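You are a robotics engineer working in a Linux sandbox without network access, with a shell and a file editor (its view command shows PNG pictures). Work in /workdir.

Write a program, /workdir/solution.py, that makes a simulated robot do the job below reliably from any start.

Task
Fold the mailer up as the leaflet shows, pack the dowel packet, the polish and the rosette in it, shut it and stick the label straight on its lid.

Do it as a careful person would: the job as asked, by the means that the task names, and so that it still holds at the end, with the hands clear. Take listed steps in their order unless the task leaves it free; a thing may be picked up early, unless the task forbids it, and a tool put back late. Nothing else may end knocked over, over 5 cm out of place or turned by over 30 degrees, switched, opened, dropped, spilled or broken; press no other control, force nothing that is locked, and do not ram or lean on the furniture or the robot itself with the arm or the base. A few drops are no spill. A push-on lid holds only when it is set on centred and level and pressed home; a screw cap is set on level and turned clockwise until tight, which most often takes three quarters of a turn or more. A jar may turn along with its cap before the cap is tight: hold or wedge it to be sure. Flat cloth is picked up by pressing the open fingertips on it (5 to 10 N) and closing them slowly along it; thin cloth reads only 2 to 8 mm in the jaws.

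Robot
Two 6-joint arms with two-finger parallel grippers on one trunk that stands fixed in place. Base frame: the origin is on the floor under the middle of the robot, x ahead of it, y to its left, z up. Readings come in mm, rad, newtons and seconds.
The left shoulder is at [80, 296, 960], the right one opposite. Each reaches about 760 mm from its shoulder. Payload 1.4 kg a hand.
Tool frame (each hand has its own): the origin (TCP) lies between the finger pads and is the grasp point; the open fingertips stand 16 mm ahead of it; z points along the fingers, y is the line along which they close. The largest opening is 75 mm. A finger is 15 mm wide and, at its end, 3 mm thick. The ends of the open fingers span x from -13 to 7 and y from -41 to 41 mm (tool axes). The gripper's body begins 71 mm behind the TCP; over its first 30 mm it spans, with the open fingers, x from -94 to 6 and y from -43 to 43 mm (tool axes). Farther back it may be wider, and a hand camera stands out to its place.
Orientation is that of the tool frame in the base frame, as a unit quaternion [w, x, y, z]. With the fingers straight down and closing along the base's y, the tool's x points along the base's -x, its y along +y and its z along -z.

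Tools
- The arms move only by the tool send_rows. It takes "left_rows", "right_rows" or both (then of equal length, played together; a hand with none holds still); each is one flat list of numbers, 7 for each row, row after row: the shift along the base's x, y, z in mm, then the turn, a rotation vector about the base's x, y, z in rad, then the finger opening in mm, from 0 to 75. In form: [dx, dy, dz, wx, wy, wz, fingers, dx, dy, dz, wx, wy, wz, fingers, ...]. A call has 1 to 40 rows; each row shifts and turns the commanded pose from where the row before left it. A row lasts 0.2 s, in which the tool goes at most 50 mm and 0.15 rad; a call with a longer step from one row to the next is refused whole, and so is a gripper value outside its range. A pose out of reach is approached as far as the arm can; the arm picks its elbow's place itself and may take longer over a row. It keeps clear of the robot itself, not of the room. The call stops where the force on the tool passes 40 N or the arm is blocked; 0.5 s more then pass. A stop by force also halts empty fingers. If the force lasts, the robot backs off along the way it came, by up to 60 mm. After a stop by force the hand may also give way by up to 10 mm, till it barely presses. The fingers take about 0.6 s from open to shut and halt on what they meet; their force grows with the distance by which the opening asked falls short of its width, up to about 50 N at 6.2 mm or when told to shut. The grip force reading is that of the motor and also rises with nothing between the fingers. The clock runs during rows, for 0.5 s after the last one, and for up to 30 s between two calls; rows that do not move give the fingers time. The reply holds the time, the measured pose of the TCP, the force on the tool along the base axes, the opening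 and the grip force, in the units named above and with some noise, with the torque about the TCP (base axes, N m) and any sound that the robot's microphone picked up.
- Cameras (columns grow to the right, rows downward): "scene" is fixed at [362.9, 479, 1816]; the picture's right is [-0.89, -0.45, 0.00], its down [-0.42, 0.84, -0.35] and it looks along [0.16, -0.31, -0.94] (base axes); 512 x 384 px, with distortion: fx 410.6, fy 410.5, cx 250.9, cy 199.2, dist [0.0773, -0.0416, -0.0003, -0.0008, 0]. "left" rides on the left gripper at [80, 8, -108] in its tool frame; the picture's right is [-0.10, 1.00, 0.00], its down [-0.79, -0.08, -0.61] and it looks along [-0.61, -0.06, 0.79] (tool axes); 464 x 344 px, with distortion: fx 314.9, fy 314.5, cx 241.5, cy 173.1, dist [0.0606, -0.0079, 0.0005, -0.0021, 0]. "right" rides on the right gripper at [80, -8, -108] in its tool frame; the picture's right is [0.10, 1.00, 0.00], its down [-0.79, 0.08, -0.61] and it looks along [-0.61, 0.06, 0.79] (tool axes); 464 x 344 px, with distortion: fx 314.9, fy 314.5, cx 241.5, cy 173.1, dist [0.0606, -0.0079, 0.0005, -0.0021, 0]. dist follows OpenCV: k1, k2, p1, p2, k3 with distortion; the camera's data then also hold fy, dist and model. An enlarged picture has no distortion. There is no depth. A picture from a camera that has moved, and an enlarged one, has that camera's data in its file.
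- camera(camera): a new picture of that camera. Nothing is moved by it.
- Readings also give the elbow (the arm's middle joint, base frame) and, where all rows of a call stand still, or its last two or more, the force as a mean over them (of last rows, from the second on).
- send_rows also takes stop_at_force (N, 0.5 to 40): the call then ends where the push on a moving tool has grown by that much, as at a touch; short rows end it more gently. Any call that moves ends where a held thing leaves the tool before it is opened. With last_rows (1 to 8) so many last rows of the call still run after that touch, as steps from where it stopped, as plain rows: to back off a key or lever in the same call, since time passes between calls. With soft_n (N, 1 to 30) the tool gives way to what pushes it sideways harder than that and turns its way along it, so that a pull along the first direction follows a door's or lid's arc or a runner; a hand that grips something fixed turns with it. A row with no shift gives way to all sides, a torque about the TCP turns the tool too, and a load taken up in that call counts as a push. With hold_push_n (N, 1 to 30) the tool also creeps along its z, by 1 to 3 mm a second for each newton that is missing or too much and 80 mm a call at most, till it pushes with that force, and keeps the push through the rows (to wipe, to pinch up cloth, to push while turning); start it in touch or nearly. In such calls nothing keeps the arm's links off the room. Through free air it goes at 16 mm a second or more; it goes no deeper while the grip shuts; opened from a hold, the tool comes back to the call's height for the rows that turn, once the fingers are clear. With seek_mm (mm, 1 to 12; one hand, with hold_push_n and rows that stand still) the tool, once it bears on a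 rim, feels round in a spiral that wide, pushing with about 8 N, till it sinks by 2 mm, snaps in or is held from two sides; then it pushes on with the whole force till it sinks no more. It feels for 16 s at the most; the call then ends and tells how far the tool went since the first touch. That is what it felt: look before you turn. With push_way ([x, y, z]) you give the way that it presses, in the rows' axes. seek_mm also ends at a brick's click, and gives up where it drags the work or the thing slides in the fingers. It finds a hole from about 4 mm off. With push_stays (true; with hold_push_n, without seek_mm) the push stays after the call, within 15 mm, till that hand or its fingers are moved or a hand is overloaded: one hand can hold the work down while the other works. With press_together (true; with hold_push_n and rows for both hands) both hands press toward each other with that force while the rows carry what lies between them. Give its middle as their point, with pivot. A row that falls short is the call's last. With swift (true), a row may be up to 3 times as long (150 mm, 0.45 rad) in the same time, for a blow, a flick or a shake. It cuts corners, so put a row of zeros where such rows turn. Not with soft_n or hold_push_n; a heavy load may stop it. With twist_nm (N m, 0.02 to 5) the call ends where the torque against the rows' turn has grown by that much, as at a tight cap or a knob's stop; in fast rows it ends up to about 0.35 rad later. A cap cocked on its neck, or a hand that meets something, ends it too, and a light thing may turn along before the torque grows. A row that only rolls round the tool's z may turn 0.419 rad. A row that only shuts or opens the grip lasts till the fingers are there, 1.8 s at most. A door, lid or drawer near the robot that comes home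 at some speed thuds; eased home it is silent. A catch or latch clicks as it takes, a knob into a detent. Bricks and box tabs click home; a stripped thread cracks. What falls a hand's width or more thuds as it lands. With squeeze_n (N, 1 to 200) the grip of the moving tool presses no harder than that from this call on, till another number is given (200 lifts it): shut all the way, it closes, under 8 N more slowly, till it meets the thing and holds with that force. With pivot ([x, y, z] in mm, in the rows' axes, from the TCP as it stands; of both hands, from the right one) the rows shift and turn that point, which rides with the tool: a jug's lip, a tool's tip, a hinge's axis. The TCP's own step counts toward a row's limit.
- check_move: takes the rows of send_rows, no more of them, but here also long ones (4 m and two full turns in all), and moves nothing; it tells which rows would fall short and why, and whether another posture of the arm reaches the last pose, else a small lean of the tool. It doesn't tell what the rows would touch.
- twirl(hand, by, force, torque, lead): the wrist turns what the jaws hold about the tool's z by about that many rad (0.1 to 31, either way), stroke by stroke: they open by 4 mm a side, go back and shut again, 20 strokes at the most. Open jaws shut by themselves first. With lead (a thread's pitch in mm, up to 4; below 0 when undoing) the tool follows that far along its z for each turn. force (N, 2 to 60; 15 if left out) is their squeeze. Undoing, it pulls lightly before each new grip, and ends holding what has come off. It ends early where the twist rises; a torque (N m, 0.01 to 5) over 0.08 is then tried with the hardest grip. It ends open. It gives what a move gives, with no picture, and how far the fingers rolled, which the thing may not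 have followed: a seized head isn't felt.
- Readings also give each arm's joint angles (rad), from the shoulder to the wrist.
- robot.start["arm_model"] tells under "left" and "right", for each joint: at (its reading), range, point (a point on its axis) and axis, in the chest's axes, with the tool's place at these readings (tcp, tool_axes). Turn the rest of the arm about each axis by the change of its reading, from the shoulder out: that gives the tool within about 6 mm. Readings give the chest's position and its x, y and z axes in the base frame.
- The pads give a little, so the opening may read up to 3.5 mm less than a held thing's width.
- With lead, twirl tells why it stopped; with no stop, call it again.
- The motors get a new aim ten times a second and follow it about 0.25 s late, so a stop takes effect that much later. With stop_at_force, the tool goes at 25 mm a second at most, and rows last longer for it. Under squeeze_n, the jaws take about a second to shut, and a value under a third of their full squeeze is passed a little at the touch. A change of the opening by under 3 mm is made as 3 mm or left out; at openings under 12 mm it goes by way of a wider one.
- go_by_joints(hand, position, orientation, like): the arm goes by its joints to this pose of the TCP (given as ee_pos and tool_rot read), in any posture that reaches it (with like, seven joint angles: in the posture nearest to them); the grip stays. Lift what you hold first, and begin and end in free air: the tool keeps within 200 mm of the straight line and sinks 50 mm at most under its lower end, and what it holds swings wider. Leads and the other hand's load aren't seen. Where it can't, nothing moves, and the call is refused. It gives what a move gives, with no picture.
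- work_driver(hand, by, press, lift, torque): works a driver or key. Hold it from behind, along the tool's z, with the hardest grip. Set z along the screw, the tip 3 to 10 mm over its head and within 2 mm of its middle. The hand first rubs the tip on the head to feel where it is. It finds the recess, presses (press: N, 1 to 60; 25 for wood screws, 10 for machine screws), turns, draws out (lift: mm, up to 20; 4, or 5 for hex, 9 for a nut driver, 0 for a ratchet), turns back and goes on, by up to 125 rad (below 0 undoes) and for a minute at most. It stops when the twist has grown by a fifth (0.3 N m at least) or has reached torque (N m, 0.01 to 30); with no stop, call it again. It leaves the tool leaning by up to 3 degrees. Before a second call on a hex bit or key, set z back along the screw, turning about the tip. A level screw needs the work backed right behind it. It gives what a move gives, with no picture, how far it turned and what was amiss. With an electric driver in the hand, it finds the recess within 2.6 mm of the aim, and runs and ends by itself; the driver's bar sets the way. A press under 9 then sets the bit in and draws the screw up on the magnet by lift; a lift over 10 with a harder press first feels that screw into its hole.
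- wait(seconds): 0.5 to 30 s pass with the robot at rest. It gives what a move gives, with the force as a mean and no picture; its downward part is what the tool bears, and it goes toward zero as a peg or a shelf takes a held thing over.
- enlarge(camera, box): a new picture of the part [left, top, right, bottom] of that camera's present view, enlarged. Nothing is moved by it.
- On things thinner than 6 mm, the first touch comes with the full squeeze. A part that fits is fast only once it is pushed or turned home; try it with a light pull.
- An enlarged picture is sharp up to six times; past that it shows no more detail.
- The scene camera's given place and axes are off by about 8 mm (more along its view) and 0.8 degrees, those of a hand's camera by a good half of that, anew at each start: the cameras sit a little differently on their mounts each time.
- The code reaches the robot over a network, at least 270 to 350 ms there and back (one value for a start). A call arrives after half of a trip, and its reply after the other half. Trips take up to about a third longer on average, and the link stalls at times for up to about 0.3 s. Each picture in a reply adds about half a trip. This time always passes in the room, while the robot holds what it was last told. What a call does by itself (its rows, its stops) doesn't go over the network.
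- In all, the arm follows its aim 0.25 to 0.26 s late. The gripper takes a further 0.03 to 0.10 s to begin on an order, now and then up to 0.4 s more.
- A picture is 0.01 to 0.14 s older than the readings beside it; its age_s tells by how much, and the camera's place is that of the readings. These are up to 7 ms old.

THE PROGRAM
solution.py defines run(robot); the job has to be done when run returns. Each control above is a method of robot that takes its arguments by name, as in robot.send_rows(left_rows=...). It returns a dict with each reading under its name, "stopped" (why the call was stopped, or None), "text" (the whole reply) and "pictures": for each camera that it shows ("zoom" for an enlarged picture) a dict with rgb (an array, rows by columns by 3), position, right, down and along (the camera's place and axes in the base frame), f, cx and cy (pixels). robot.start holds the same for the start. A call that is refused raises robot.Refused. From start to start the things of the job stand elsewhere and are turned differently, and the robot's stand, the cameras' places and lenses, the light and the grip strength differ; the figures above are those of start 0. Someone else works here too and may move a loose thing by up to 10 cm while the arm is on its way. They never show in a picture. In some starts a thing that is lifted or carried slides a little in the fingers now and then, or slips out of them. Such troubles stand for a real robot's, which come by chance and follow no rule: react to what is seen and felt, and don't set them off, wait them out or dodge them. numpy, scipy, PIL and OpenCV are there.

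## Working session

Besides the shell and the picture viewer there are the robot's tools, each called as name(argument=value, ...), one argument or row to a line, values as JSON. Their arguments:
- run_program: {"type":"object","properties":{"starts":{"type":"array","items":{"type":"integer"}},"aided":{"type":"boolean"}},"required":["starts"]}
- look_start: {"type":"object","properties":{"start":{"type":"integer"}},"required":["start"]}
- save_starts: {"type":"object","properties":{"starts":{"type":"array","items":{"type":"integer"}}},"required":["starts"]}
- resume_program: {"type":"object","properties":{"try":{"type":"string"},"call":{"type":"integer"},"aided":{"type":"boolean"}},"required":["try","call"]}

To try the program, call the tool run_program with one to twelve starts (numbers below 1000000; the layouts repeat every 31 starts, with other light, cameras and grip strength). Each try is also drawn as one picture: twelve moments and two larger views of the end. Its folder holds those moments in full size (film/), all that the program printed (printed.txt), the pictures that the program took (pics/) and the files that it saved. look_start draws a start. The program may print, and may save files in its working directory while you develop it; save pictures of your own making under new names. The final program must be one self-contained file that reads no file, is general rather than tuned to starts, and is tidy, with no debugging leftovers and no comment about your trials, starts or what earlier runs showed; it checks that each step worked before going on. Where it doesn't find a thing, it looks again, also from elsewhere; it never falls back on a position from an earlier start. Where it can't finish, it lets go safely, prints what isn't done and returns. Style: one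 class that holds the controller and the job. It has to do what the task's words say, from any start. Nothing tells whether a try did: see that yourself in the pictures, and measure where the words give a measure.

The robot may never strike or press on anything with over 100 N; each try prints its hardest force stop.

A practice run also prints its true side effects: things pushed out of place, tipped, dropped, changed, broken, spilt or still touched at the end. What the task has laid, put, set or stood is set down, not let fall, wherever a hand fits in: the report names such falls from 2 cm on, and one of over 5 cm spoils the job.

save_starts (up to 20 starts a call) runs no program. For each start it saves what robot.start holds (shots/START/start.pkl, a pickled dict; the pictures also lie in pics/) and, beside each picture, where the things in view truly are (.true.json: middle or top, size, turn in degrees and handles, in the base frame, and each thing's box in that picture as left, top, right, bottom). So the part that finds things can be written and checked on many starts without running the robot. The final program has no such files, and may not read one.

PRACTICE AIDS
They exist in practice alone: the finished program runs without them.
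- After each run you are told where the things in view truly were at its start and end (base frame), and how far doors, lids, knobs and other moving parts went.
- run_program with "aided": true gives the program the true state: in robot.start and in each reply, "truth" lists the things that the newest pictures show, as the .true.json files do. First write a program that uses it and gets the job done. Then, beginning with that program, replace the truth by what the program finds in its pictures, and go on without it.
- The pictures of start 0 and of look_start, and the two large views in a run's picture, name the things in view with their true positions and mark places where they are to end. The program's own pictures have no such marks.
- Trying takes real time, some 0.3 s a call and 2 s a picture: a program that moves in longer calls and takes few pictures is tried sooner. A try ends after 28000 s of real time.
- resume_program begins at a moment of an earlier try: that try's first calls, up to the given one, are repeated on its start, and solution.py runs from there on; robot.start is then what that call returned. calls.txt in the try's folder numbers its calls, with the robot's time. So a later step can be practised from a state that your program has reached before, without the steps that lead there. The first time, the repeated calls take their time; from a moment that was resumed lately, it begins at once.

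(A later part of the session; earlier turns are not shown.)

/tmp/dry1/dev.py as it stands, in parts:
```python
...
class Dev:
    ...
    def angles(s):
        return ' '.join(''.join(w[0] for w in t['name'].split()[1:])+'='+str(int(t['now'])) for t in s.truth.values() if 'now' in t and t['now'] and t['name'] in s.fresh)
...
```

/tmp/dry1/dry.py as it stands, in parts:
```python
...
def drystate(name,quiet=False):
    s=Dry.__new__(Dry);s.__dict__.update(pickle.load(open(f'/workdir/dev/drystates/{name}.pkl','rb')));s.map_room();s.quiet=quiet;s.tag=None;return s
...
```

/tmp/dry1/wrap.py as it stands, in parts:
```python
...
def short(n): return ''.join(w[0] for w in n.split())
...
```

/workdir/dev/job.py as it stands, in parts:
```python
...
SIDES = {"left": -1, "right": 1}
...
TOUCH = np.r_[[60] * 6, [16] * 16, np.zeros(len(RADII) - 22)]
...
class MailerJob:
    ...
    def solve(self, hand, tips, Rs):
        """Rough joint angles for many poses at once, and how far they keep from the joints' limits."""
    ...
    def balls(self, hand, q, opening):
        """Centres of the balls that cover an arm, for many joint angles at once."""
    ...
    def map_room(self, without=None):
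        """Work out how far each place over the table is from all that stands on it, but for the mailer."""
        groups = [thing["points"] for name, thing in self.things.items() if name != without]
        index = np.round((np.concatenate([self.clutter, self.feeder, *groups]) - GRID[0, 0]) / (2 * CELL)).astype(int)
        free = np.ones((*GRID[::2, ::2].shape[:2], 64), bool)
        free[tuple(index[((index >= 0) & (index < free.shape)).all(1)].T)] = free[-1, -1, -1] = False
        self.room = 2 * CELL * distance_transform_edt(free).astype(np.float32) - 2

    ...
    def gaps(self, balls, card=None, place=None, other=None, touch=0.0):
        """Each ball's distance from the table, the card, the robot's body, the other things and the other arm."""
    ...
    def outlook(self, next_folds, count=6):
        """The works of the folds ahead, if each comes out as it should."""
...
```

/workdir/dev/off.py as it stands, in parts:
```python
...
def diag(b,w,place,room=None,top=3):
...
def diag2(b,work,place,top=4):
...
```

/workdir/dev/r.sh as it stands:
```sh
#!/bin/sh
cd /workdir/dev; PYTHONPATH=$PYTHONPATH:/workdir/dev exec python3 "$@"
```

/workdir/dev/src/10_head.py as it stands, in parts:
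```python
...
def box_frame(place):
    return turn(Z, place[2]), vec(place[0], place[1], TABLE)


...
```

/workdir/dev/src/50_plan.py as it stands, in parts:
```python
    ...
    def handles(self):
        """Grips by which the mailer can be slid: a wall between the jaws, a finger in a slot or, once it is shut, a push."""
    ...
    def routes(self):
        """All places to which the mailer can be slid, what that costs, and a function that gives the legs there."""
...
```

```bash
cd /workdir/dev; cat > /tmp/m.py <<'E'
from dry import *
for nm in ('4_fail','29_fail'):
    b=drystate(nm);print(b.place,b.edge,{short(k):round(v) for k,v in b.angles.items() if v},{k:v['middle'].round() for k,v in b.things.items()},b.label)
    hs=b.handles();M,o=box_frame(b.place)
    for g in hs:
        print('  ',g['tip'].round(),g['R'][:,2].round(1),g['R'][:,0].round(1),g['force'][2],[(h[0],b.solve(h,o+M@g['tip'],M@g['R'])[1].round(2),b.gaps(b.balls(h,b.solve(h,o+M@g['tip'],M@g['R'])[0],g['opening']),touch=TOUCH).min().round()) for h in SIDES])
    p,c,f=b.routes();print(len(p),p.min(0),p.max(0))
E
time ./r.sh /tmp/m.py; grep -n "blocked" ../runs/094_start3/log.txt | head -2; sed -n 30,58p wrap.py
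```

```text
[357.77574967 163.63442587 -51.35864836] 251.49184260393548 {'fw': 47, 'l': 7} {'dowel packet': array([ 423., -262.,  750.]), 'polish': array([ 312., -166.,  749.]), 'rosette': array([521., -19., 749.])} (array([ 533., -146.,  815.]), -162.0)
   [ 30. -76.  28.] [ 0.   0.7 -0.7] [1. 0. 0.] 0.0 [('l', np.float64(-0.86), np.float64(-7.0)), ('r', np.float64(0.9), np.float64(-7.0))]
   [ 30. -76.  28.] [ 0.   0.7 -0.7] [-1.  0.  0.] 0.0 [('l', np.float64(0.82), np.float64(-10.0)), ('r', np.float64(0.25), np.float64(-10.0))]
   [-55.   0.   5.] [ 0.2  0.  -1. ] [ 0. -1. -0.] -1.0 [('l', np.float64(0.77), np.float64(38.0)), ('r', np.float64(-0.3), np.float64(-8.0))]
   [55.  0.  5.] [-0.2  0.  -1. ] [0. 1. 0.] -1.0 [('l', np.float64(0.21), np.float64(43.0)), ('r', np.float64(-0.9), np.float64(43.0))]
   [-55.   0.   5.] [ 0.2  0.  -1. ] [-0.  1.  0.] -1.0 [('l', np.float64(0.02), np.float64(29.0)), ('r', np.float64(-0.59), np.float64(19.0))]
   [55.  0.  5.] [-0.2  0.  -1. ] [-0. -1.  0.] -1.0 [('l', np.float64(0.59), np.float64(43.0)), ('r', np.float64(-0.3), np.float64(39.0))]
   [-57.   0.  12.] [ 0.4  0.  -0.9] [ 0. -1. -0.] -1.0 [('l', np.float64(0.59), np.float64(19.0)), ('r', np.float64(-0.3), np.float64(-26.0))]
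   [57.  0. 12.] [-0.4  0.  -0.9] [0. 1. 0.] -1.0 [('l', np.float64(0.25), np.float64(40.0)), ('r', np.float64(-0.97), np.float64(40.0))]
   [-57.   0.  12.] [ 0.4  0.  -0.9] [-0.  1.  0.] -1.0 [('l', np.float64(-0.04), np.float64(15.0)), ('r', np.float64(-0.5), np.float64(-3.0))]
   [57.  0. 12.] [-0.4  0.  -0.9] [-0. -1.  0.] -1.0 [('l', np.float64(0.19), np.float64(40.0)), ('r', np.float64(-0.3), np.float64(37.0))]
   [-115.    0.   11.] [-0.3  0.  -0.9] [0. 1. 0.] -1.0 [('l', np.float64(0.09), np.float64(21.0)), ('r', np.float64(-0.62), np.float64(21.0))]
   [115.   0.  11.] [ 0.3  0.  -0.9] [ 0. -1. -0.] -1.0 [('l', np.float64(0.97), np.float64(41.0)), ('r', np.float64(-0.3), np.float64(36.0))]
   [-115.    0.   11.] [-0.3  0.  -0.9] [-0. -1.  0.] -1.0 [('l', np.float64(0.75), np.float64(40.0)), ('r', np.float64(-0.3), np.float64(3.0))]
   [115.   0.  11.] [ 0.3  0.  -0.9] [-0.  1.  0.] -1.0 [('l', np.float64(0.21), np.float64(41.0)), ('r', np.float64(-0.82), np.float64(41.0))]
404 [297.77574967  73.63442587 -51.35864836] [432.77574967 298.63442587 301.14135164]
[ 414.52999345  227.17484156 -216.26460219] 242.98648046217585 {'fw': 47, 'bw': 92, 'l': 7} {'dowel packet': array([ 345., -182.,  750.]), 'polish': array([383., -37., 749.]), 'rosette': array([ 463., -198.,  749.])} (array([503.,  -4., 815.]), -196.0)
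   [ 30. -76.  28.] [ 0.   0.7 -0.7] [1. 0. 0.] 0.0 [('l', np.float64(-0.39), np.float64(49.0)), ('r', np.float64(-0.54), np.float64(3.0))]
   [ 30. -76.  28.] [ 0.   0.7 -0.7] [-1.  0.  0.] 0.0 [('l', np.float64(-0.01), np.float64(49.0)), ('r', np.float64(-0.54), np.float64(18.0))]
1 [ 414.52999345  227.17484156 -216.26460219] [ 414.52999345  227.17484156 -216.26460219]
19:[82] STOPPED stopped in row 9 (right hand): the arm was blocked; the commanded pose is now the measured one
26:[91] STOPPED stopped in row 8 (right hand): the arm was blocked; the commanded pose is now the measured one
    def upd(s,r):
        if r.get('truth'): s.fresh=[t['name'] for t in r['truth']]
        for t in r.get('truth') or []: s.truth[t['name']]=t
    def say(s,*a): print(f'[{s.n}]',*map(fmt,a),file=s.f,flush=True)
    note=say
    def mark(s,name=''):
        pickle.dump({k:v for k,v in s.__dict__.items() if k not in('robot','f','room')},open(f'st_{s.n}.pkl','wb'));s.say('MARK',name,'t',s.now['time'])
    def call(s,name,**k):
        if s.now['time']>getattr(s,'cap',1e9): raise TimeoutError('cap')
        before={h:s.joints(h) for h in SIDES};r=super().call(name,**k);s.n+=1;s.upd(r)
        if name=='send_rows' and getattr(s,'verbose',0):
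            for h in SIDES:
                if h+'_rows' in k:
                    D=lambda a:' '.join(f'{v:5.2f}' for v in np.degrees(a));q=s.joints(h);M,o=box_frame(s.place)
                    s.say(h[0],len(k[h+'_rows'])//7,'dq',D(q-before[h]),'| lag',D(s.command[h]-q),'| e',D(s.aim[h]-s.links(h)),'| w',D(s.friction[h]),(s.pose(h)[0]-s.goal(h)[0])@M)
        if r.get('stopped'): s.say('STOPPED',r['stopped'])
        for l in r['text'].split('\n'):
            if name=='send_rows' and l.split(':')[0] not in STD and 'joints allow' not in l and 'mean force' not in l and 'stops so far' not in l and 'stopped in' not in l: s.say('TEXT',l[:300])
        return r
    def force(s,h): return np.array(s.now[h+"_wrist_force"],float)
    def look(s,hand=None,box=None):
        pic=super().look(hand,box)
        if s.keep:
            name=f"p{s.n:04d}{(hand or 's')[0]}"
            cv2.imwrite(name+'.png',pic['rgb'][:,:,::-1])
            d={k:v for k,v in pic.items() if k not in('rgb','warmth','light','hidden')}
            d.update(hidden=cv2.imencode('.png',pic['hidden'])[1],truth={n:s.truth[n] for n in s.fresh},place=s.place,angles=dict(s.angles),poses={h:(*s.pose(h),s.width(h),s.links(h)) for h in SIDES})
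            pickle.dump(d,open(name+'.pic','wb'))
        return pic
real	0m2.694s
user	0m2.762s
sys	0m0.136s
```

```bash
cd /workdir/dev; cat > /tmp/m.py <<'E'
from dry import *
b=drystate('4_fail');ws=b.outlook(b.next_folds,2)
b.feeder=np.zeros((0,3));b.clutter=b.feeder;b.things={};b.map_room()
for p in ((420,180,0),(380,200,-20),(380,200,20),(400,150,-50),(380,200,60)):
    print(p);diag(b,ws[0],vec(*p),top=1);diag2(b,ws[0],vec(*p),top=2)
E
time ./r.sh /tmp/m.py 2>&1 | sed 's/np.int64//g'
```

```text
(420, 180, 0)
left 27 (3.5, -52, (35, 0), 15, -1) gap 24.0 stop 2 ball 6 [-4.0, -5.0, -38.0, -1.0, 10.0] at [-58. 258.  38.] slack 0.53 stop 0 joint 3
  holds for right 0 of 1137
right 59 (5.5, 0, (35, 0), 35, -1) gap -26.0 stop 0 ball 39 [84.0, 0.0, -127.0, 0.0, 26.0] at [-272.  -72.   75.] slack -0.3 stop 0 joint 3
  holds for left 1 of 1137
(380, 200, -20)
left 59 (5.5, 0, (35, 0), 35, -1) gap 17.9 stop 3 ball 6 [-4.0, -5.0, -38.0, -1.0, 10.0] at [-19. 251.  72.] slack 0.42 stop 0 joint 3
  holds for right 3 of 1137
right 89 (5.5, 52, (35, 0), 35, -1) gap -19.9 stop 0 ball 39 [84.0, 0.0, -127.0, 0.0, 26.0] at [-146. -159.   76.] slack -0.47 stop 6 joint 3
  holds for left 0 of 1137
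left (5.5, 52, (35, 0), 35, -1) apart 72.7 holder ball 25 worker stop,ball ((15), (20)) press 8.3 8.3 [188.   9.   8.] [ 0.09  0.83 -0.56]
left (5.5, 0, (35, 0), 35, -1) apart 116.6 holder ball 39 worker stop,ball ((15), (4)) press 17.3 17.3 [188.   9.   8.] [ 0.09  0.83 -0.56]
(380, 200, 20)
left 85 (2.0, 52, (35, 0), 0, -1) gap 23.1 stop 2 ball 6 [-4.0, -5.0, -38.0, -1.0, 10.0] at [ 56. 259.  36.] slack 0.39 stop 6 joint 3
  holds for right 0 of 1137
right 87 (3.5, 52, (35, 0), 15, -1) gap -26.0 stop 0 ball 39 [84.0, 0.0, -127.0, 0.0, 26.0] at [-294.    3.  106.] slack -0.3 stop 0 joint 3
  holds for left 15 of 1137
(400, 150, -50)
left 29 (5.5, -52, (35, 0), 35, -1) gap 18.7 stop 4 ball 7 [-4.0, 5.0, -38.0, 1.0, 10.0] at [-81. 214. 114.] slack -0.3 stop 0 joint 3
  holds for right 55 of 1137
right 20 (5.5, -52, (35, 0), -35, 1) gap -16.0 stop 12 ball 24 [-9.0, 14.0, -101.0, 0.0, 17.0] at [ 11. -64. 157.] slack -0.5 stop 6 joint 3
  holds for left 114 of 1137
(380, 200, 60)
left 55 (2.0, 0, (35, 0), 0, -1) gap -36.0 stop 1 ball 34 [-44.0, 0.0, -140.0, 0.0, 36.0] at [ 44. 347. 117.] slack 0.11 stop 2 joint 2
  holds for right 96 of 1137
right 9 (3.5, -52, (45, 45), 35, -1) gap -44.0 stop 2 ball 40 (2, 1.0, 64, 44) at [-98. 380. 143.] slack -0.3 stop 0 joint 2
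  holds for left 168 of 1137
real	0m5.382s
user	0m5.675s
sys	0m0.120s
```

```bash
cd /workdir/dev; wc -l src/*.py; cat src/10_head.py; cat src/50_plan.py
```

```text
   455 src/10_head.py
   380 src/20_arm.py
   250 src/30_vision.py
   153 src/40_find.py
   156 src/45_inspect.py
   266 src/50_plan.py
   355 src/60_fold.py
   342 src/70_do.py
   309 src/80_job.py
  2666 total
"""Fold a mailer from its flat blank, pack three things in it, shut it and label it.

Units are mm, N and degrees; joint angles are in rad. Poses are those of the true fingertips. The box's own frame
has its origin under the middle of the base, x to the right of the box, y toward the lid and z up.
"""
import re
from collections import Counter
from functools import partial
from itertools import product

import cv2
import numpy as np
from scipy.ndimage import distance_transform_edt, map_coordinates, uniform_filter1d
from scipy.optimize import least_squares
from scipy.sparse import csr_matrix
from scipy.sparse.csgraph import dijkstra
from scipy.spatial import cKDTree
from scipy.spatial.distance import cdist
from scipy.spatial.transform import Rotation

TABLE = 740.0
CARD = 3.0
X, Y, Z = np.eye(3)
MIDDLE = np.array([450.0, 150.0, TABLE])

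SIDES = {"left": -1, "right": 1}
OTHER = {"left": "right", "right": "left"}
JOINTS = [0, 1, 3, 4, 5, 6]
TIP = np.array([-1.0, 0.0, 16.0])
DOWN = np.diag([-1.0, 1.0, -1.0])
FRICTION = np.radians([0.36, 1.45, 0.95, 0.85, 0.9, 0.78])
# Spread of the commanded pose (shift, turn) and of the joints' friction: at first, and what each move adds.
DOUBT = np.r_[[3.0] * 3, [0.008] * 3, 0.25 * FRICTION]
DRIFT = np.r_[[0.25] * 3, [0.0004] * 3, 0.015 * FRICTION]
DEADBAND = np.radians([0.05, 0.05, 0.07, 0.1, 0.1, 0.3])
PLAY = np.radians([0.2, 0.08, 0.05, 0.06, 0.1, 0.09])
STIFFNESS = np.array([80e3, 80e3, 80e3, 11e3, 11e3, 11e3])
# An arm counts as blocked if its command lies much farther off than this.
MOST_LAG = 138.0
# Spread of an arm's errors: joint zeros, foot shift and tilt, camera shift and turn, sag, link lengths.
ARM_ERRORS = np.r_[0.015, 0.03, 0.03, 0.04, 0.04, 0.05, [10.0] * 3, 0.006, 0.012, 0.005, [4.5] * 3, [0.007] * 3,
                   0.002, 0.002, 0.01, [3.0] * 4]
ARM_USUAL = np.r_[np.zeros(10), -0.022, np.zeros(10), -5, 0, -2, -3]

# Balls that cover a hand, from the fingertips back: x, y, z from the tips, the finger they ride on, radius.
HAND = np.array([(x, s * y, z, s, r) for x, y, z, r in
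                 [(0, 1, -5, 6), (-1, 2, -17, 7), (-13, 2, -20, 7), (-4, 5, -38, 10), (-24, 5, -40, 10),
                  (-7, 9, -60, 13), (-30, 9, -60, 13), (-50, 9, -66, 13),
                  (-10, 12, -80, 15), (-44, 12, -80, 15), (-78, 12, -82, 15)] for s in (-1, 1)]
                + [(x, y, -101, 0, 17) for x in (-9, -44, -78) for y in (-40, -14, 14, 40)]
                + [(-44, 0, -140, 0, 36), (-44, 0, -182, 0, 38), (8, 0, -135, 0, 14), (35, 0, -133, 0, 13),
                   (58, 0, -130, 0, 13), (84, 0, -127, 0, 26)], float)
# Points along the four edges of a finger, from the tip of its pad.
FINGER = np.array([(x, y, -back) for back in np.arange(0, 56, 1.5)
                   for x in (7, -7 - 0.75 * back) for y in (0, np.interp(back, (0, 2, 28, 58), (1.5, 3, 7, 19)))])
# Balls along the links: link, part of its length, offset toward the wrist's motor, radius.
ARM = [(2, 1.0, 64, 44), (2, 0.5, 14, 44), (1, 1.0, 0, 46), (1, 0.8, 0, 42), (1, 0.6, 0, 46), (1, 0.4, 0, 52),
       (1, 0.2, 0, 54), (1, 0.0, 0, 56), (0, 0.6, 0, 60), (0, 0.25, 0, 60)]
RADII = np.r_[HAND[:, 4], [ball[3] for ball in ARM]]
UPPER_ARM = len(RADII) - 2
# How much nearer each ball may come to the card and the table while the fingers work on them.
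TOUCH = np.r_[[60] * 6, [16] * 16, np.zeros(len(RADII) - 22)]

# The blank's right half: parent, a point on the hinge, the way out from the hinge, outline.
HALF_BLANK = {
    "base": (None, (0, 0), (0, 1), [(0, -51.6), (93.2, -51.6), (93.2, 51.6), (0, 51.6)]),
    "front wall": ("base", (0, -51.6), (0, -1),
                   [(0, -93), (5.2, -94.4), (9.1, -98.2), (10.5, -103.8), (89.7, -103.8), (89.7, -51.6), (0, -51.6)]),
    "back wall": ("base", (0, 51.6), (0, 1), [(0, 51.6), (89.7, 51.6), (89.7, 104.6), (0, 104.6)]),
    "lid": ("back wall", (0, 104.6), (0, 1), [(0, 104.6), (81.5, 104.6), (81.5, 204), (0, 204)]),
    "tuck": ("lid", (0, 204), (0, 1),
             [(0, 204), (77, 204), (77, 229.5), (75.6, 237), (70.7, 245.3), (63, 250.2), (55, 251.7), (0, 251.7)]),
    "front ear": ("front wall", (89.7, -72), (1, 0),
                  [(89.7, -101.8), (111, -100.4), (135.5, -85.8), (135.5, -58.3), (131.5, -54), (89.7, -54)]),
    "back ear": ("back wall", (89.7, 72), (1, 0),
                 [(89.7, 54.7), (131.5, 54.7), (135.7, 58.5), (135.7, 86), (111, 100.6), (89.7, 102.3)]),
    "wing": ("lid", (81.5, 137), (1, 0), [(81.5, 107), (88.5, 108.3), (96.5, 112), (104.5, 118.5), (112, 127.5),
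                                          (125.4, 149.5), (125.4, 182.5), (81.5, 197.5)]),
    "outer wall": ("base", (93.2, 0), (1, 0),
                   [(93.2, -51.6), (100, -52.6), (146.2, -52.6), (146.2, 52.4), (100, 52.4), (93.2, 51.6)]),
    "wall top": ("outer wall", (146.2, 0), (1, 0), [(146.2, -48.8), (153.15, -48.4), (153.15, 48.4), (146.2, 48.8)]),
    "inner wall": ("wall top", (153.15, 0), (1, 0), [(153.15, -48.4), (202, -45.7), (202, -9), (204.4, -8),
                                                     (204.4, 8), (202, 9), (202, 45.7), (153.15, 48.4)]),
}
# For some panels: the last one in their row, the row's length, and how far out it is pushed once it stands upright.
ROWS = {"front wall": ("front wall", 52.2, 39), "back wall": ("tuck", 200.1, 80),
        "left outer wall": ("left inner wall", 108.8, 84), "right outer wall": ("right inner wall", 108.8, 84)}
LID_FLAPS = ("tuck", "left wing", "right wing")
SLOT = (83.6, 88.0, 10.7)
# A crease gives way at this moment for each mm of its length, and keeps a share of the angle beyond its give.
CREASE, KEEPS, GIVE = 0.75, 0.64, 14.0
CLAMP = 26.0
BALANCE = np.array([0.0, 52.0, 0.0])

# The things to pack: length, width (0 if round), height.
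THINGS = {"dowel packet": (56, 36, 20), "polish": (45, 0, 18), "rosette": (42, 0, 18)}
SPOTS = {"dowel packet": (0, -15), "polish": (39, 22), "rosette": (-39, 22)}
LABEL = (60.0, 80.0)
# Where the label's middle goes, and how far it stands out from the fingertips that hold it.
LABEL_SPOT = np.array([25.0, 2.0, 56.0])
OVERHANG = 66.0
FEEDER = (120.0, 118.0, 75.0)
# How an edge shows: against what is not card, against other card, or by the dashes of its cut flutes.
BARE, SHADE, FLUTES = range(3)
CELL = 4.0
GRID = np.stack(np.meshgrid(np.arange(120, 1000, CELL), np.arange(-680, 760, CELL), [TABLE], indexing="ij"), -1)[:, :, 0]


def vec(*a):
    return np.array(a, float)


def unit(v):
    return v / np.linalg.norm(v, axis=-1, keepdims=True)


def exp(v):
    return cv2.Rodrigues(np.asarray(v, float))[0]


def log(R):
    w = 0.5 * vec(R[2, 1] - R[1, 2], R[0, 2] - R[2, 0], R[1, 0] - R[0, 1])
    s, c = np.linalg.norm(w), 0.5 * (np.trace(R) - 1)
    if s < 1e-4:
        return w if c > 0 else cv2.Rodrigues(R)[0].ravel()
    return w * np.arctan2(s, c) / s


def turn(axis, degrees):
    return exp(np.asarray(axis) * np.radians(degrees))


def cos(degrees):
    return np.cos(np.radians(degrees))


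def sin(degrees):
    return np.sin(np.radians(degrees))


def heading(v):
    return np.degrees(np.arctan2(v[1], v[0]))


def wrap(degrees, period=360):
    return (degrees + period / 2) % period - period / 2


def cross(a, b):
    return np.stack([a[..., 1] * b[..., 2] - a[..., 2] * b[..., 1], a[..., 2] * b[..., 0] - a[..., 0] * b[..., 2],
                     a[..., 0] * b[..., 1] - a[..., 1] * b[..., 0]], -1)


def dot(a, b):
    return (a * b).sum(-1)


def tool_axes(along, across):
    """Axes of a hand whose fingers point one way and close as nearly as they can along another."""
    z = unit(np.asarray(along, float))
    y = unit(across - z * (z @ across))
    return np.array([cross(y, z), y, z]).T


def pusher(push, tilt, lean, flip):
    """Axes of a hand that closes along a level way; its tips tilt ahead along that way and lean to its left."""
    tilted = turn(cross(Z, push), -tilt)
    return tool_axes(tilted @ turn(push, lean) @ -Z, flip * tilted @ push)


def grip_pose(foot, heading, lean):
    """Where the fingertips are, and the hand's axes, when it grips a thing that stands at a place."""
    R = turn(Z, heading) @ pusher(X, 0, lean, -1)
    return foot + 13 * Z + 6 * R[:, 2], R


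def leaning(rng, most, count):
    """Random axes of a hand that points down or leans by up to so much."""
    angles = rng.uniform((0, 0, -180), (360, most, 180), (count, 3))
    return Rotation.from_euler("ZYZ", angles, degrees=True).as_matrix() @ DOWN


def levers(tcp, R, points, axes):
    """How far the hand's weight hangs out from the shoulder, the elbow and the wrist."""
    return cross(tcp + R @ vec(-40, 0, -120) - points[1:4], axes[1:4])[:, 2]


def line(a, b, step):
    """Postures along the straight way from one to another."""
    n = int(np.abs((b - a) * [1.3, 1.3, 1.1, 0.8, 0.8, 0.6]).max() / step) + 1
    return a + (b - a) * (np.arange(n)[:, None] + 1) / n


def camera_axes(pic):
    u, _, vt = np.linalg.svd(np.array([pic["right"], pic["down"], pic["along"]], float).T)
    return u @ vt


def pixel(d, pic):
    """Pixels of points given in the camera's own axes."""
    z = np.maximum(d[..., 2], 1.0)
    x, y = d[..., 0] / z, d[..., 1] / z
    k = pic.get("dist", np.zeros(5))
    r2 = np.minimum(x * x + y * y, 2.0)
    m = 1 + k[0] * r2 + k[1] * r2 * r2
    return np.stack([pic["f"] * (x * m + 2 * k[2] * x * y + k[3] * (r2 + 2 * x * x)) + pic["cx"],
                     pic.get("fy", pic["f"]) * (y * m + k[2] * (r2 + 2 * y * y) + 2 * k[3] * x * y) + pic["cy"]], -1)


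def project(points, pic):
    return pixel((points - pic["at"]) @ pic["R"], pic)


def rays(uv, pic):
    """Unit rays through pixels, in the base frame."""
    d = np.zeros(np.shape(uv)[:-1] + (3,)) + Z
    for _ in range(4):
        d[..., :2] += (uv - pixel(d, pic)) / pic["f"]
    return unit(d) @ pic["R"].T


def sample(image, uv, outside=0.0):
    return map_coordinates(image, np.moveaxis(uv[..., ::-1], -1, 0), order=1, cval=outside)


def on_plane(uv, pic, z):
    """Where the rays through pixels meet a level plane."""
    d = rays(np.asarray(uv, float), pic)
    return pic["at"] + d * ((z - pic["at"][2]) / np.minimum(d[..., 2], -1e-3))[..., None]


def blobs(mask):
    """Outlines of the separate parts of a mask."""
    found = cv2.findContours(mask.astype(np.uint8), cv2.RETR_EXTERNAL, cv2.CHAIN_APPROX_NONE)[0]
    return [contour[:, 0] for contour in found if len(contour) > 12]


def filled(shape, polygon):
    return cv2.fillPoly(np.zeros(shape, np.uint8), [np.round(polygon).astype(np.int32)], 1) > 0


def hull(points):
    return cv2.convexHull(np.asarray(points, np.float32))[:, 0]


def block(middle, size, yaw=0.0):
    """Points through a box, or a disc if it has no width, that stands at a place on the table."""
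    length, width, height = size
    if width:
        plan = np.array(list(product(*(np.linspace(-a / 2, a / 2, int(a / 10) + 2) for a in (length, width)))))
    else:
        plan = np.array([(r * cos(a), r * sin(a)) for r in (length / 5, length / 2) for a in range(0, 360, 20)])
    points = [np.c_[plan, np.full(len(plan), z)] for z in np.linspace(0, height, int(height / 12) + 2)]
    return np.concatenate(points) @ turn(Z, yaw).T + vec(middle[0], middle[1], TABLE)


def disc(radius):
    return cv2.getStructuringElement(cv2.MORPH_ELLIPSE, (2 * radius + 1,) * 2)


def blank_panels():
    """Each panel's hinge, its map (4 pixels a mm), and points over its face and along its rim."""
    panels = {}
    for part, (parent, hinge, way, outline) in HALF_BLANK.items():
        outline = np.array(outline, float)
        if way[0] == 0:
            layouts = [(part, parent, 1, np.r_[outline, outline[::-1] * [-1, 1]])]
        else:
            layouts = [(f"{side} {part}", parent if parent in panels else f"{side} {parent}", s, outline[::s] * [s, 1])
                       for side, s in SIDES.items()]
        for name, mother, s, polygon in layouts:
            polygon = polygon[(polygon[:, 0] != 0) | (part == "front wall") & (polygon[:, 1] < -60)]
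            loops = [polygon] + [vec((a, -SLOT[2]), (a, SLOT[2]), (b, SLOT[2]), (b, -SLOT[2]))
                                 for a, b in (SLOT[:2], (-SLOT[1], -SLOT[0])) if part == "base"]
            rim, normals = [], []
            for loop in loops:
                for a, b in zip(loop, np.roll(loop, -1, 0)):
                    length = np.linalg.norm(b - a)
                    count = int((length - 1) / 4)
                    for u in (np.arange(count) + 0.5) / max(count, 1):
                        rim.append([*(a + (b - a) * (1.5 + u * (length - 3)) / length), CARD / 2])
                        normals.append([(b - a)[1] / length, (a - b)[0] / length, 0])
            corner = polygon.min(0) - 1
            image = np.zeros((4 * (np.ptp(polygon, axis=0) + 2)).astype(int)[::-1], np.uint8)
            cv2.fillPoly(image, [np.round(4 * (loop - corner)).astype(np.int32) for loop in loops], 1)
            face = np.argwhere(image[14::28, 14::28])[:, ::-1] * 7 + 3.5 + corner
            out = vec(s * way[0], way[1], 0)
            panels[name] = dict(parent=mother, hinge=vec(s * hinge[0], hinge[1], CARD / 2), out=out, axis=cross(out, Z),
                                corner=corner, map=image, rim=np.array(rim), normals=np.array(normals),
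                                points=np.r_[rim, np.c_[face, np.full(len(face), CARD / 2)]],
                                chain=[name] + (panels[mother]["chain"] if mother else []))
            reach = (polygon - panels[name]["hinge"][:2]) @ out[:2]
            panels[name]["moment"] = CREASE * np.ptp(polygon[reach < 1] @ cross(out, Z)[:2])
    return panels


def over(name, points):
    """Which points, given in the flat blank's frame, lie over or under a panel."""
    panel = PANELS[name]
    size = np.array(panel["map"].shape[::-1])
    u, v = np.clip(4 * (points[:, :2] - panel["corner"]) + 0.5, 0, size - 1).astype(int).T
    return panel["map"][v, u] > 0


PANELS = blank_panels()
NAMES = list(PANELS)
# All points along the panels' rims: their panels, their ways out, and which lie on a cut, not on a crease.
RIM, OUTWARD = (np.concatenate([PANELS[name][key] for name in NAMES]) for key in ("rim", "normals"))
OWNER = np.repeat(np.arange(len(NAMES)), [len(PANELS[name]["rim"]) for name in NAMES])
CUT = ~np.any([over(name, RIM + 0.7 * OUTWARD) for name in NAMES], 0)
# The panel of each of the card's points.
SOURCE = np.repeat(np.arange(len(NAMES)), [len(PANELS[name]["points"]) for name in NAMES])
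# For each crease, the panels that it carries.
RIDES = {name: np.array([name in PANELS[other]["chain"] for other in NAMES]) for name in NAMES}


def panel_frames(angles):
    """For each panel, the turn and shift that take it from the flat blank to its folded place."""
    frames = {"base": (np.eye(3), np.zeros(3))}
< truncated lines 331-511 >
...] * [1, 1, 0] if front else 25 * (Z - R[:, 2]), R, abs(lean) / 20 + up)
                     for (tip, across), up, lean, flip in product(spots, (0, 4) if front else (0,), range(-60, 61, 5), (1, -1))
                     for R in [pusher(across, 0, lean, flip)]]
        tips, backs, Rs, costs = (np.array(part) for part in zip(*found))
        return dict(tip=np.stack([tips, tips + backs], 1), R=np.stack([Rs, Rs], 1), opening=np.full((len(tips), 2), CLAMP),
                    cost=costs, pressed=0 * costs), 300 if lid else 60

    @staticmethod
    def props(count=12000):
        """Ways to stand the shut fingers against the back wall, so that they nudge the mailer ahead; and their level."""
        x, z, *angles = np.random.default_rng(1).uniform((-45, 30, -60, -65, -180), (45, 48, 10, 65, 180), (count, 5)).T
        Rs = Rotation.from_euler("XYZ", np.transpose(angles), degrees=True).as_matrix() @ DOWN
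        corner = sole(turn(X, 90) @ Rs)
        tips = np.c_[x, 50 + corner, z]
        return dict(tip=np.stack([tips, tips + 14 * Y - 35 * Rs[..., 2]], 1), R=np.stack([Rs, Rs], 1),
                    opening=np.zeros((count, 2)), cost=np.abs(x) / 8 + corner / 4, pressed=np.zeros(count)), 58

    @staticmethod
    def clear_of(kinds, cards):
        """Those of some kinds of holds that keep clear of the card as it moves, and of all of it above their level."""
        swept, clear = cKDTree(np.unique(np.concatenate(cards).round(), axis=0)), []
        moving = [card[np.abs(card - cards[0]).max(1) > 1] for card in cards]
        for holds, level in kinds:
            local = HAND[:, :3] + np.multiply.outer(holds["opening"][:, 0] / 2, HAND[:, 3])[..., None] * Y
            balls = holds["tip"][:, :, None] + (local @ holds["R"][:, 0].transpose(0, 2, 1))[:, None]
            gap = swept.query(balls, distance_upper_bound=80)[0] - CARD / 2 + TOUCH[:len(HAND)] - HAND[:, 4]
            avoided = cKDTree(np.concatenate(moving + [cards[0][cards[0][:, 2] > level]]))
            fingers = avoided.query(balls[:, :, :22], distance_upper_bound=40)[0] - HAND[:22, 4]
            k = np.flatnonzero((gap.min((1, 2)) > 4) & (fingers.min((1, 2)) > 5))[:1400]
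            if holds["opening"][0, 0] == CLAMP:
                k = k[finger_gap(cKDTree(cards[0]), holds["tip"][k, 0], holds["R"][k, 0], CLAMP) > 5]
            clear.append({key: value[k] for key, value in holds.items()})
        holds = {key: np.concatenate([holds[key] for holds in clear]) for key in clear[0]}
        return dict(holds, foot=holds["tip"][:, 0], cards=[swept, swept])

    def footing(self, options, M, origin):
        """How far inside the table's edge each option bears on the table, or how far outside it that goes below its top."""
        if "foot" not in options:
            return np.full(M.shape[:-2] + (len(options["tip"]),), np.inf)
        return np.sign(options["foot"][:, 2]) * (origin[..., :1] + M[..., 0, :] @ options["foot"].T - self.edge) - 5

    def rate(self, hand, options, place, allowed=True):
        """The options that this hand can do at a place: their numbers, their room to spare and the arm's balls."""
        M, origin = box_frame(place)
        q, slack = self.solve(hand, origin + options["tip"] @ M.T, M @ options["R"])
        footing = self.footing(options, M, origin)
        k = np.flatnonzero((slack.min(1) > 0.07) & (footing > 3) & allowed)
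        balls, spare = self.balls(hand, q[k], options["opening"][k]), np.minimum(80 * slack[k].min(1), footing[k])
        for i, card in enumerate(options["cards"]):
            spare = np.minimum(spare, self.gaps(balls[:, i], card, place, touch=TOUCH).min(1))
        return k[spare > 3], spare[spare > 3], balls[spare > 3]

    def choose(self, work, place):
        """The best hand, way and hold for a piece of work at a place, or None."""
        holds, best, (M, origin) = work["holds"], dict(score=-np.inf), box_frame(place)
        for hand, allowed in work["hands"].items():
            k, spare, balls = self.rate(hand, work, place, allowed)
            if len(k) and holds:
                j, free, others = self.rate(OTHER[hand], holds, place)
                if not len(j):
                    continue
                first = np.argsort(holds["cost"][j] - np.minimum(free, 15))[:300]
                j, free, others = j[first], free[first], others[first]
                q = self.solve(OTHER[hand], origin + holds["tip"][j, 0] @ M.T, M @ holds["R"][j, 0])[0]
                give, hardest = self.pressing(OTHER[hand], q)
            merits = np.minimum(spare, 15) - work["cost"][k]
            for i in np.argsort(-merits)[:12]:
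                plan = dict(settings=work["settings"][k[i]], hand=hand, way=work["ways"][k[i]], score=merits[i])
                if merits[i] <= best["score"]:
                    break
                if not holds:
                    best = plan
                    continue
                path = balls[i, work["unheld"]:].reshape(-1, 3)
                radii = np.resize(RADII, len(path))
                apart = (cdist(others[:, 0].reshape(-1, 3), path) - radii).min(1).reshape(len(j), -1)
                apart = np.minimum((apart - RADII).min(1) - 6, free)
                pressed = holds["pressed"][j]
                press = pressed * needed_press(holds["tip"][j, 0], holds["opening"][j, 0], work["tip"][k[i]], work["force"][k[i]])
                force = pressed * np.minimum(np.clip(1.7 * press, 15, 22), hardest)
                scores = merits[i] + np.minimum(apart, 15) - 15 - holds["cost"][j] - np.maximum(press - 0.55 * force, 0)
                scores[(apart < 3) | (press > 1.1 * force)] = -np.inf
                for n in np.argsort(-scores)[:8]:
                    if scores[n] <= best["score"]:
                        break
                    hold = [stop(tip, holds["R"][j[n], 0], holds["opening"][j[n], 0]) for tip in holds["tip"][j[n]]]
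                    # The robot keeps the arms clear of itself as they are commanded, not as they stand.
                    sunk = self.balls(OTHER[hand], q[n] + force[n] * give[n], 0.0)
                    if ((np.minimum(self.clearance(sunk), (cdist(sunk, path) - radii).min(1)) - RADII)[22:UPPER_ARM] > 0).all():
                        best = dict(plan, hold=hold, press=force[n], score=scores[n])
        return best if "way" in best else None

    def pressing(self, hand, q):
        """For many postures: how far the joints give for each newton that the tips press down, and the most they can press."""
        tips = self.balls(hand, q[:, None] + 1e-3 * np.eye(7, 6), 0.0)[:, :, 0]
        J = 1e3 * (tips[:, :6] - tips[:, 6:])
        give = -J[..., 2] / STIFFNESS
        return give, (MOST_LAG - 20) / np.linalg.norm((give[..., None] * J).sum(1), axis=1)

    def handles(self):
        """Grips by which the mailer can be slid: a wall between the jaws, a finger in a slot or, once it is shut, a push."""
        angles, front = self.angles, self.angles["front wall"]
        if angles["lid"] + angles["back wall"] > 165:
            return [stop(22 * Z - push * (100.2, 58.6, 0), pusher(cross(push, Z), tilt, lean, flip), 60, force=push)
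                    for push, (tilt, lean, flip) in
                    product((X, -X, Y, -Y), ((0, 0, 1), (25, 0, 1), (-25, 0, 1), (0, 40, 1), (0, 40, -1)))]
        spots = [(-30, 0, 0), (30, 25, 0), (-30, -25, 0)] * int(front > 60) + [(30, 0, 90 - front)] * int(35 < front < 80)
        fronts = [stop(placed(angles, "front wall", vec(x, -95, CARD / 2)) + 8 * R[:, 2], R, CLAMP)
                  for flip, (x, lean, tilt) in product((-1, 1), spots) for R in [pusher(Y, tilt, lean, flip)]]
        sides = [stop(vec(s * 89.7, y, z), pusher(X, 0, lean, flip), CLAMP) for (y, z, lean, flip), (side, s) in
                 product(((-14, 40, 40, -1), (-27, 40, 25, -1), (-12, 46, 25, 1), (0, 46, 30, 1)), SIDES.items())
                 if locked(angles, side)]
        slots = [stop((s * np.mean(SLOT[:2]) * X + flip * 31 * R[:, 1]) * [1, 1, 0] + sole(R, 60) * Z, R, 60, force=-Z)
                 for (way, tilt), flip, (side, s) in product(((-1, 9), (-1, 22), (1, 20)), (-1, 1), SIDES.items())
                 for R in [pusher(way * s * X, tilt, 0, flip)] if not locked(angles, side)]
        card = card_points(pushed_back(angles))
        raised = cKDTree(np.r_[card[card[:, 2] > 2 * CARD], [1e3 * Z]])
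        return [grip for grip in fronts + sides + slots
                if (raised.query(grip["tip"] + HAND[22:, :3] @ grip["R"].T)[0] > HAND[22:, 4] + 6).all()
                and finger_gap(raised, grip["tip"], grip["R"], grip["opening"]) > 5][:14]

    def routes(self):
        """All places to which the mailer can be slid, what that costs, and a function that gives the legs there."""
        axes = [self.place[i] + step * np.arange(np.floor((low - self.place[i]) / step), (high - self.place[i]) / step + 1)
                for i, (low, high, step) in enumerate([(self.edge - 20, 580, 15), (-130, 440, 15)])]
        axes.append(self.place[2] + 7.5 * np.arange(48))
        cells = np.stack(np.meshgrid(*axes, indexing="ij"), -1)
        shape, cells = cells.shape[:3], cells.reshape(-1, 3)
        start = np.abs(cells - self.place).sum(1).argmin()
        Ms, origins = Rotation.from_euler("z", cells[:, 2:], degrees=True).as_matrix(), cells * [1, 1, 0] + TABLE * Z

        card = card_points(self.angles)
        balance = Ms[:, 0] @ card.mean(0) + origins[:, 0] - self.edge
        clearance = np.minimum(balance - 20, 30)
        rim = np.concatenate([PANELS[name]["rim"] @ R.T + t for name, (R, t) in panel_frames(self.angles).items()])
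        for point in rim[np.unique(np.round(rim / 20), axis=0, return_index=True)[1]]:
            points = Ms @ point + origins
            clearance = np.minimum(clearance, self.clearance(points) - 3)
        valid = np.flatnonzero(clearance >= min(10, clearance[start] - 2))

        tree, edges = cKDTree(card_points(pushed_back(self.angles))), []
        modes = list(product(sorted(SIDES.keys() - self.carried), self.handles()))
        if not modes:
            raise Failure("the mailer offers no hold by which to slide it")
        size, number = len(cells), np.arange(len(cells)).reshape(shape)
        for m, (hand, grip) in enumerate(modes, 1):
            tips, Rs, push = origins[valid] + Ms[valid] @ grip["tip"], Ms[valid] @ grip["R"], Ms[start] @ grip["force"]
            q, slack = self.solve(hand, tips, Rs)
            slack = np.minimum(slack, self.solve(hand, tips - 45 * Rs[..., 2], Rs)[1])
            k = (slack > 0.13) & (tips[:, 0] > self.edge + 45) if push[2] else slack > 0.08
            balls = self.balls(hand, q[k], grip["opening"])
            wrist = (balls[:, len(HAND):][:, :3] - origins[valid[k], None]) @ Ms[valid[k]]
            k[k] = (self.gaps(balls, touch=TOUCH).min(1) > 5) & (tree.query(wrist, distance_upper_bound=52)[0] > 52).all(1)
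            usable = np.zeros(size, bool)
            usable[valid[k]] = True
            here = valid[k]
            edges += [(here, here + m * size, np.full(len(here), 300.0 + m - 200 * push[2])), (here + m * size, here, np.ones(len(here)))]
            for step in product((-1, 0, 1), repeat=3):
                if not any(step) or push[:2].any() and (step[2] or unit(vec(*step)) @ -push < 0.92):
                    continue
                there = np.roll(number, step, (0, 1, 2)).ravel()[here]
                ok = usable[there] & (np.abs(cells[there] - cells[here])[:, :2].max(1) < 16)
                weight = np.linalg.norm(np.multiply(step, (15, 15, 20))) * (1 + (30 - clearance[there[ok]]) / 10)
                edges.append((here[ok] + m * size, there[ok] + m * size, weight))
        a, b, weight = (np.concatenate(part) for part in zip(*edges))
        cost, previous = dijkstra(csr_matrix((weight, (a, b)), ((len(modes) + 1) * size,) * 2), indices=start,
                                  return_predecessors=True)
        k = np.flatnonzero(np.isfinite(cost[:size]) & (clearance > 14) & (balance > 50))

        def first_leg(i):
            nodes = [k[i]]
            if k[i] == start:
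                return None
            while nodes[0] != start:
                nodes.insert(0, previous[nodes[0]])
            nodes = np.array(nodes[1:])
            end = np.flatnonzero(nodes < size)[0]
            path = cells[nodes[:end] % size]
            path[:, 2] = np.unwrap(path[:, 2], period=360)
            return *modes[nodes[0] // size - 1], path

        return cells[k], cost[k] + 15 * (30 - clearance[k]), first_leg

    def best_place(self, works, places, costs):
        """The number of the place that suits the first piece of work and as many of the next as can be."""
        def reach(hand, options, allowed=True):
            few = np.flatnonzero(np.broadcast_to(allowed, len(options["tip"])))
            few = few[((np.arange(41) + self.rng.random()) / 41 * len(few)).astype(int)]
            tips = origins[going, None, None] + np.einsum("pij,wsj->pwsi", Ms[going], options["tip"][few, 1::3])
            Rs = Ms[going, None, None] @ options["R"][few, 1::3]
            free = (self.clearance(tips - 100 * Rs[..., 2]) > 50).all(2) & (self.footing(options, Ms, origins)[going][:, few] > 8)
            return np.clip(free * self.solve(hand, tips, Rs)[1].min(2) - 0.05, 0, 0.2).sum(1)

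        pool = self.rng.permutation(len(places))[:2500]
        Ms = Rotation.from_euler("z", places[pool, 2:], degrees=True).as_matrix()
        origins, ease, going = places[pool] * [1, 1, 0] + TABLE * Z, -costs[pool] / 1500, np.ones(len(pool), bool)
        for work in works:
            best = np.zeros(len(pool))
            for hand, allowed in work["hands"].items():
                held = 2 * reach(OTHER[hand], work["holds"]) if work["holds"] else 2
                best[going] = np.maximum(best[going], np.minimum(reach(hand, work, allowed), held))
            going &= best > 0
            ease += work["weight"] * going * (2 + np.minimum(best, 2) / 2)
        tried, best, weights = [], (0, None), [work["weight"] for work in works]
        for i in pool[np.argsort(-ease)]:
            if len(tried) >= (40 if best[0] > 50 * sum(weights) else 120):
                break
            if any(np.abs(np.r_[places[i, :2] - p[:2], 3 * wrap(places[i, 2] - p[2])]).max() < 25 for p in tried):
                continue
            tried.append(places[i])
            total = -costs[i] / 150
            for n, work in enumerate(works):
                plan = total + 75 * sum(weights[n:]) > best[0] and self.choose(work, places[i])
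                if not plan:
                    break
                total += weights[n] * (60 + plan["score"])
            for miss in ((7, 7, 4), (-7, 7, -4), (7, -7, -4), (-7, -7, 4)):
                total -= 12 * (total > best[0] and not self.choose(works[0], places[i] + miss))
            if total > best[0]:
                best = total, i
        self.note("best", best[0], len(works), len(tried))
        return best[1]
```

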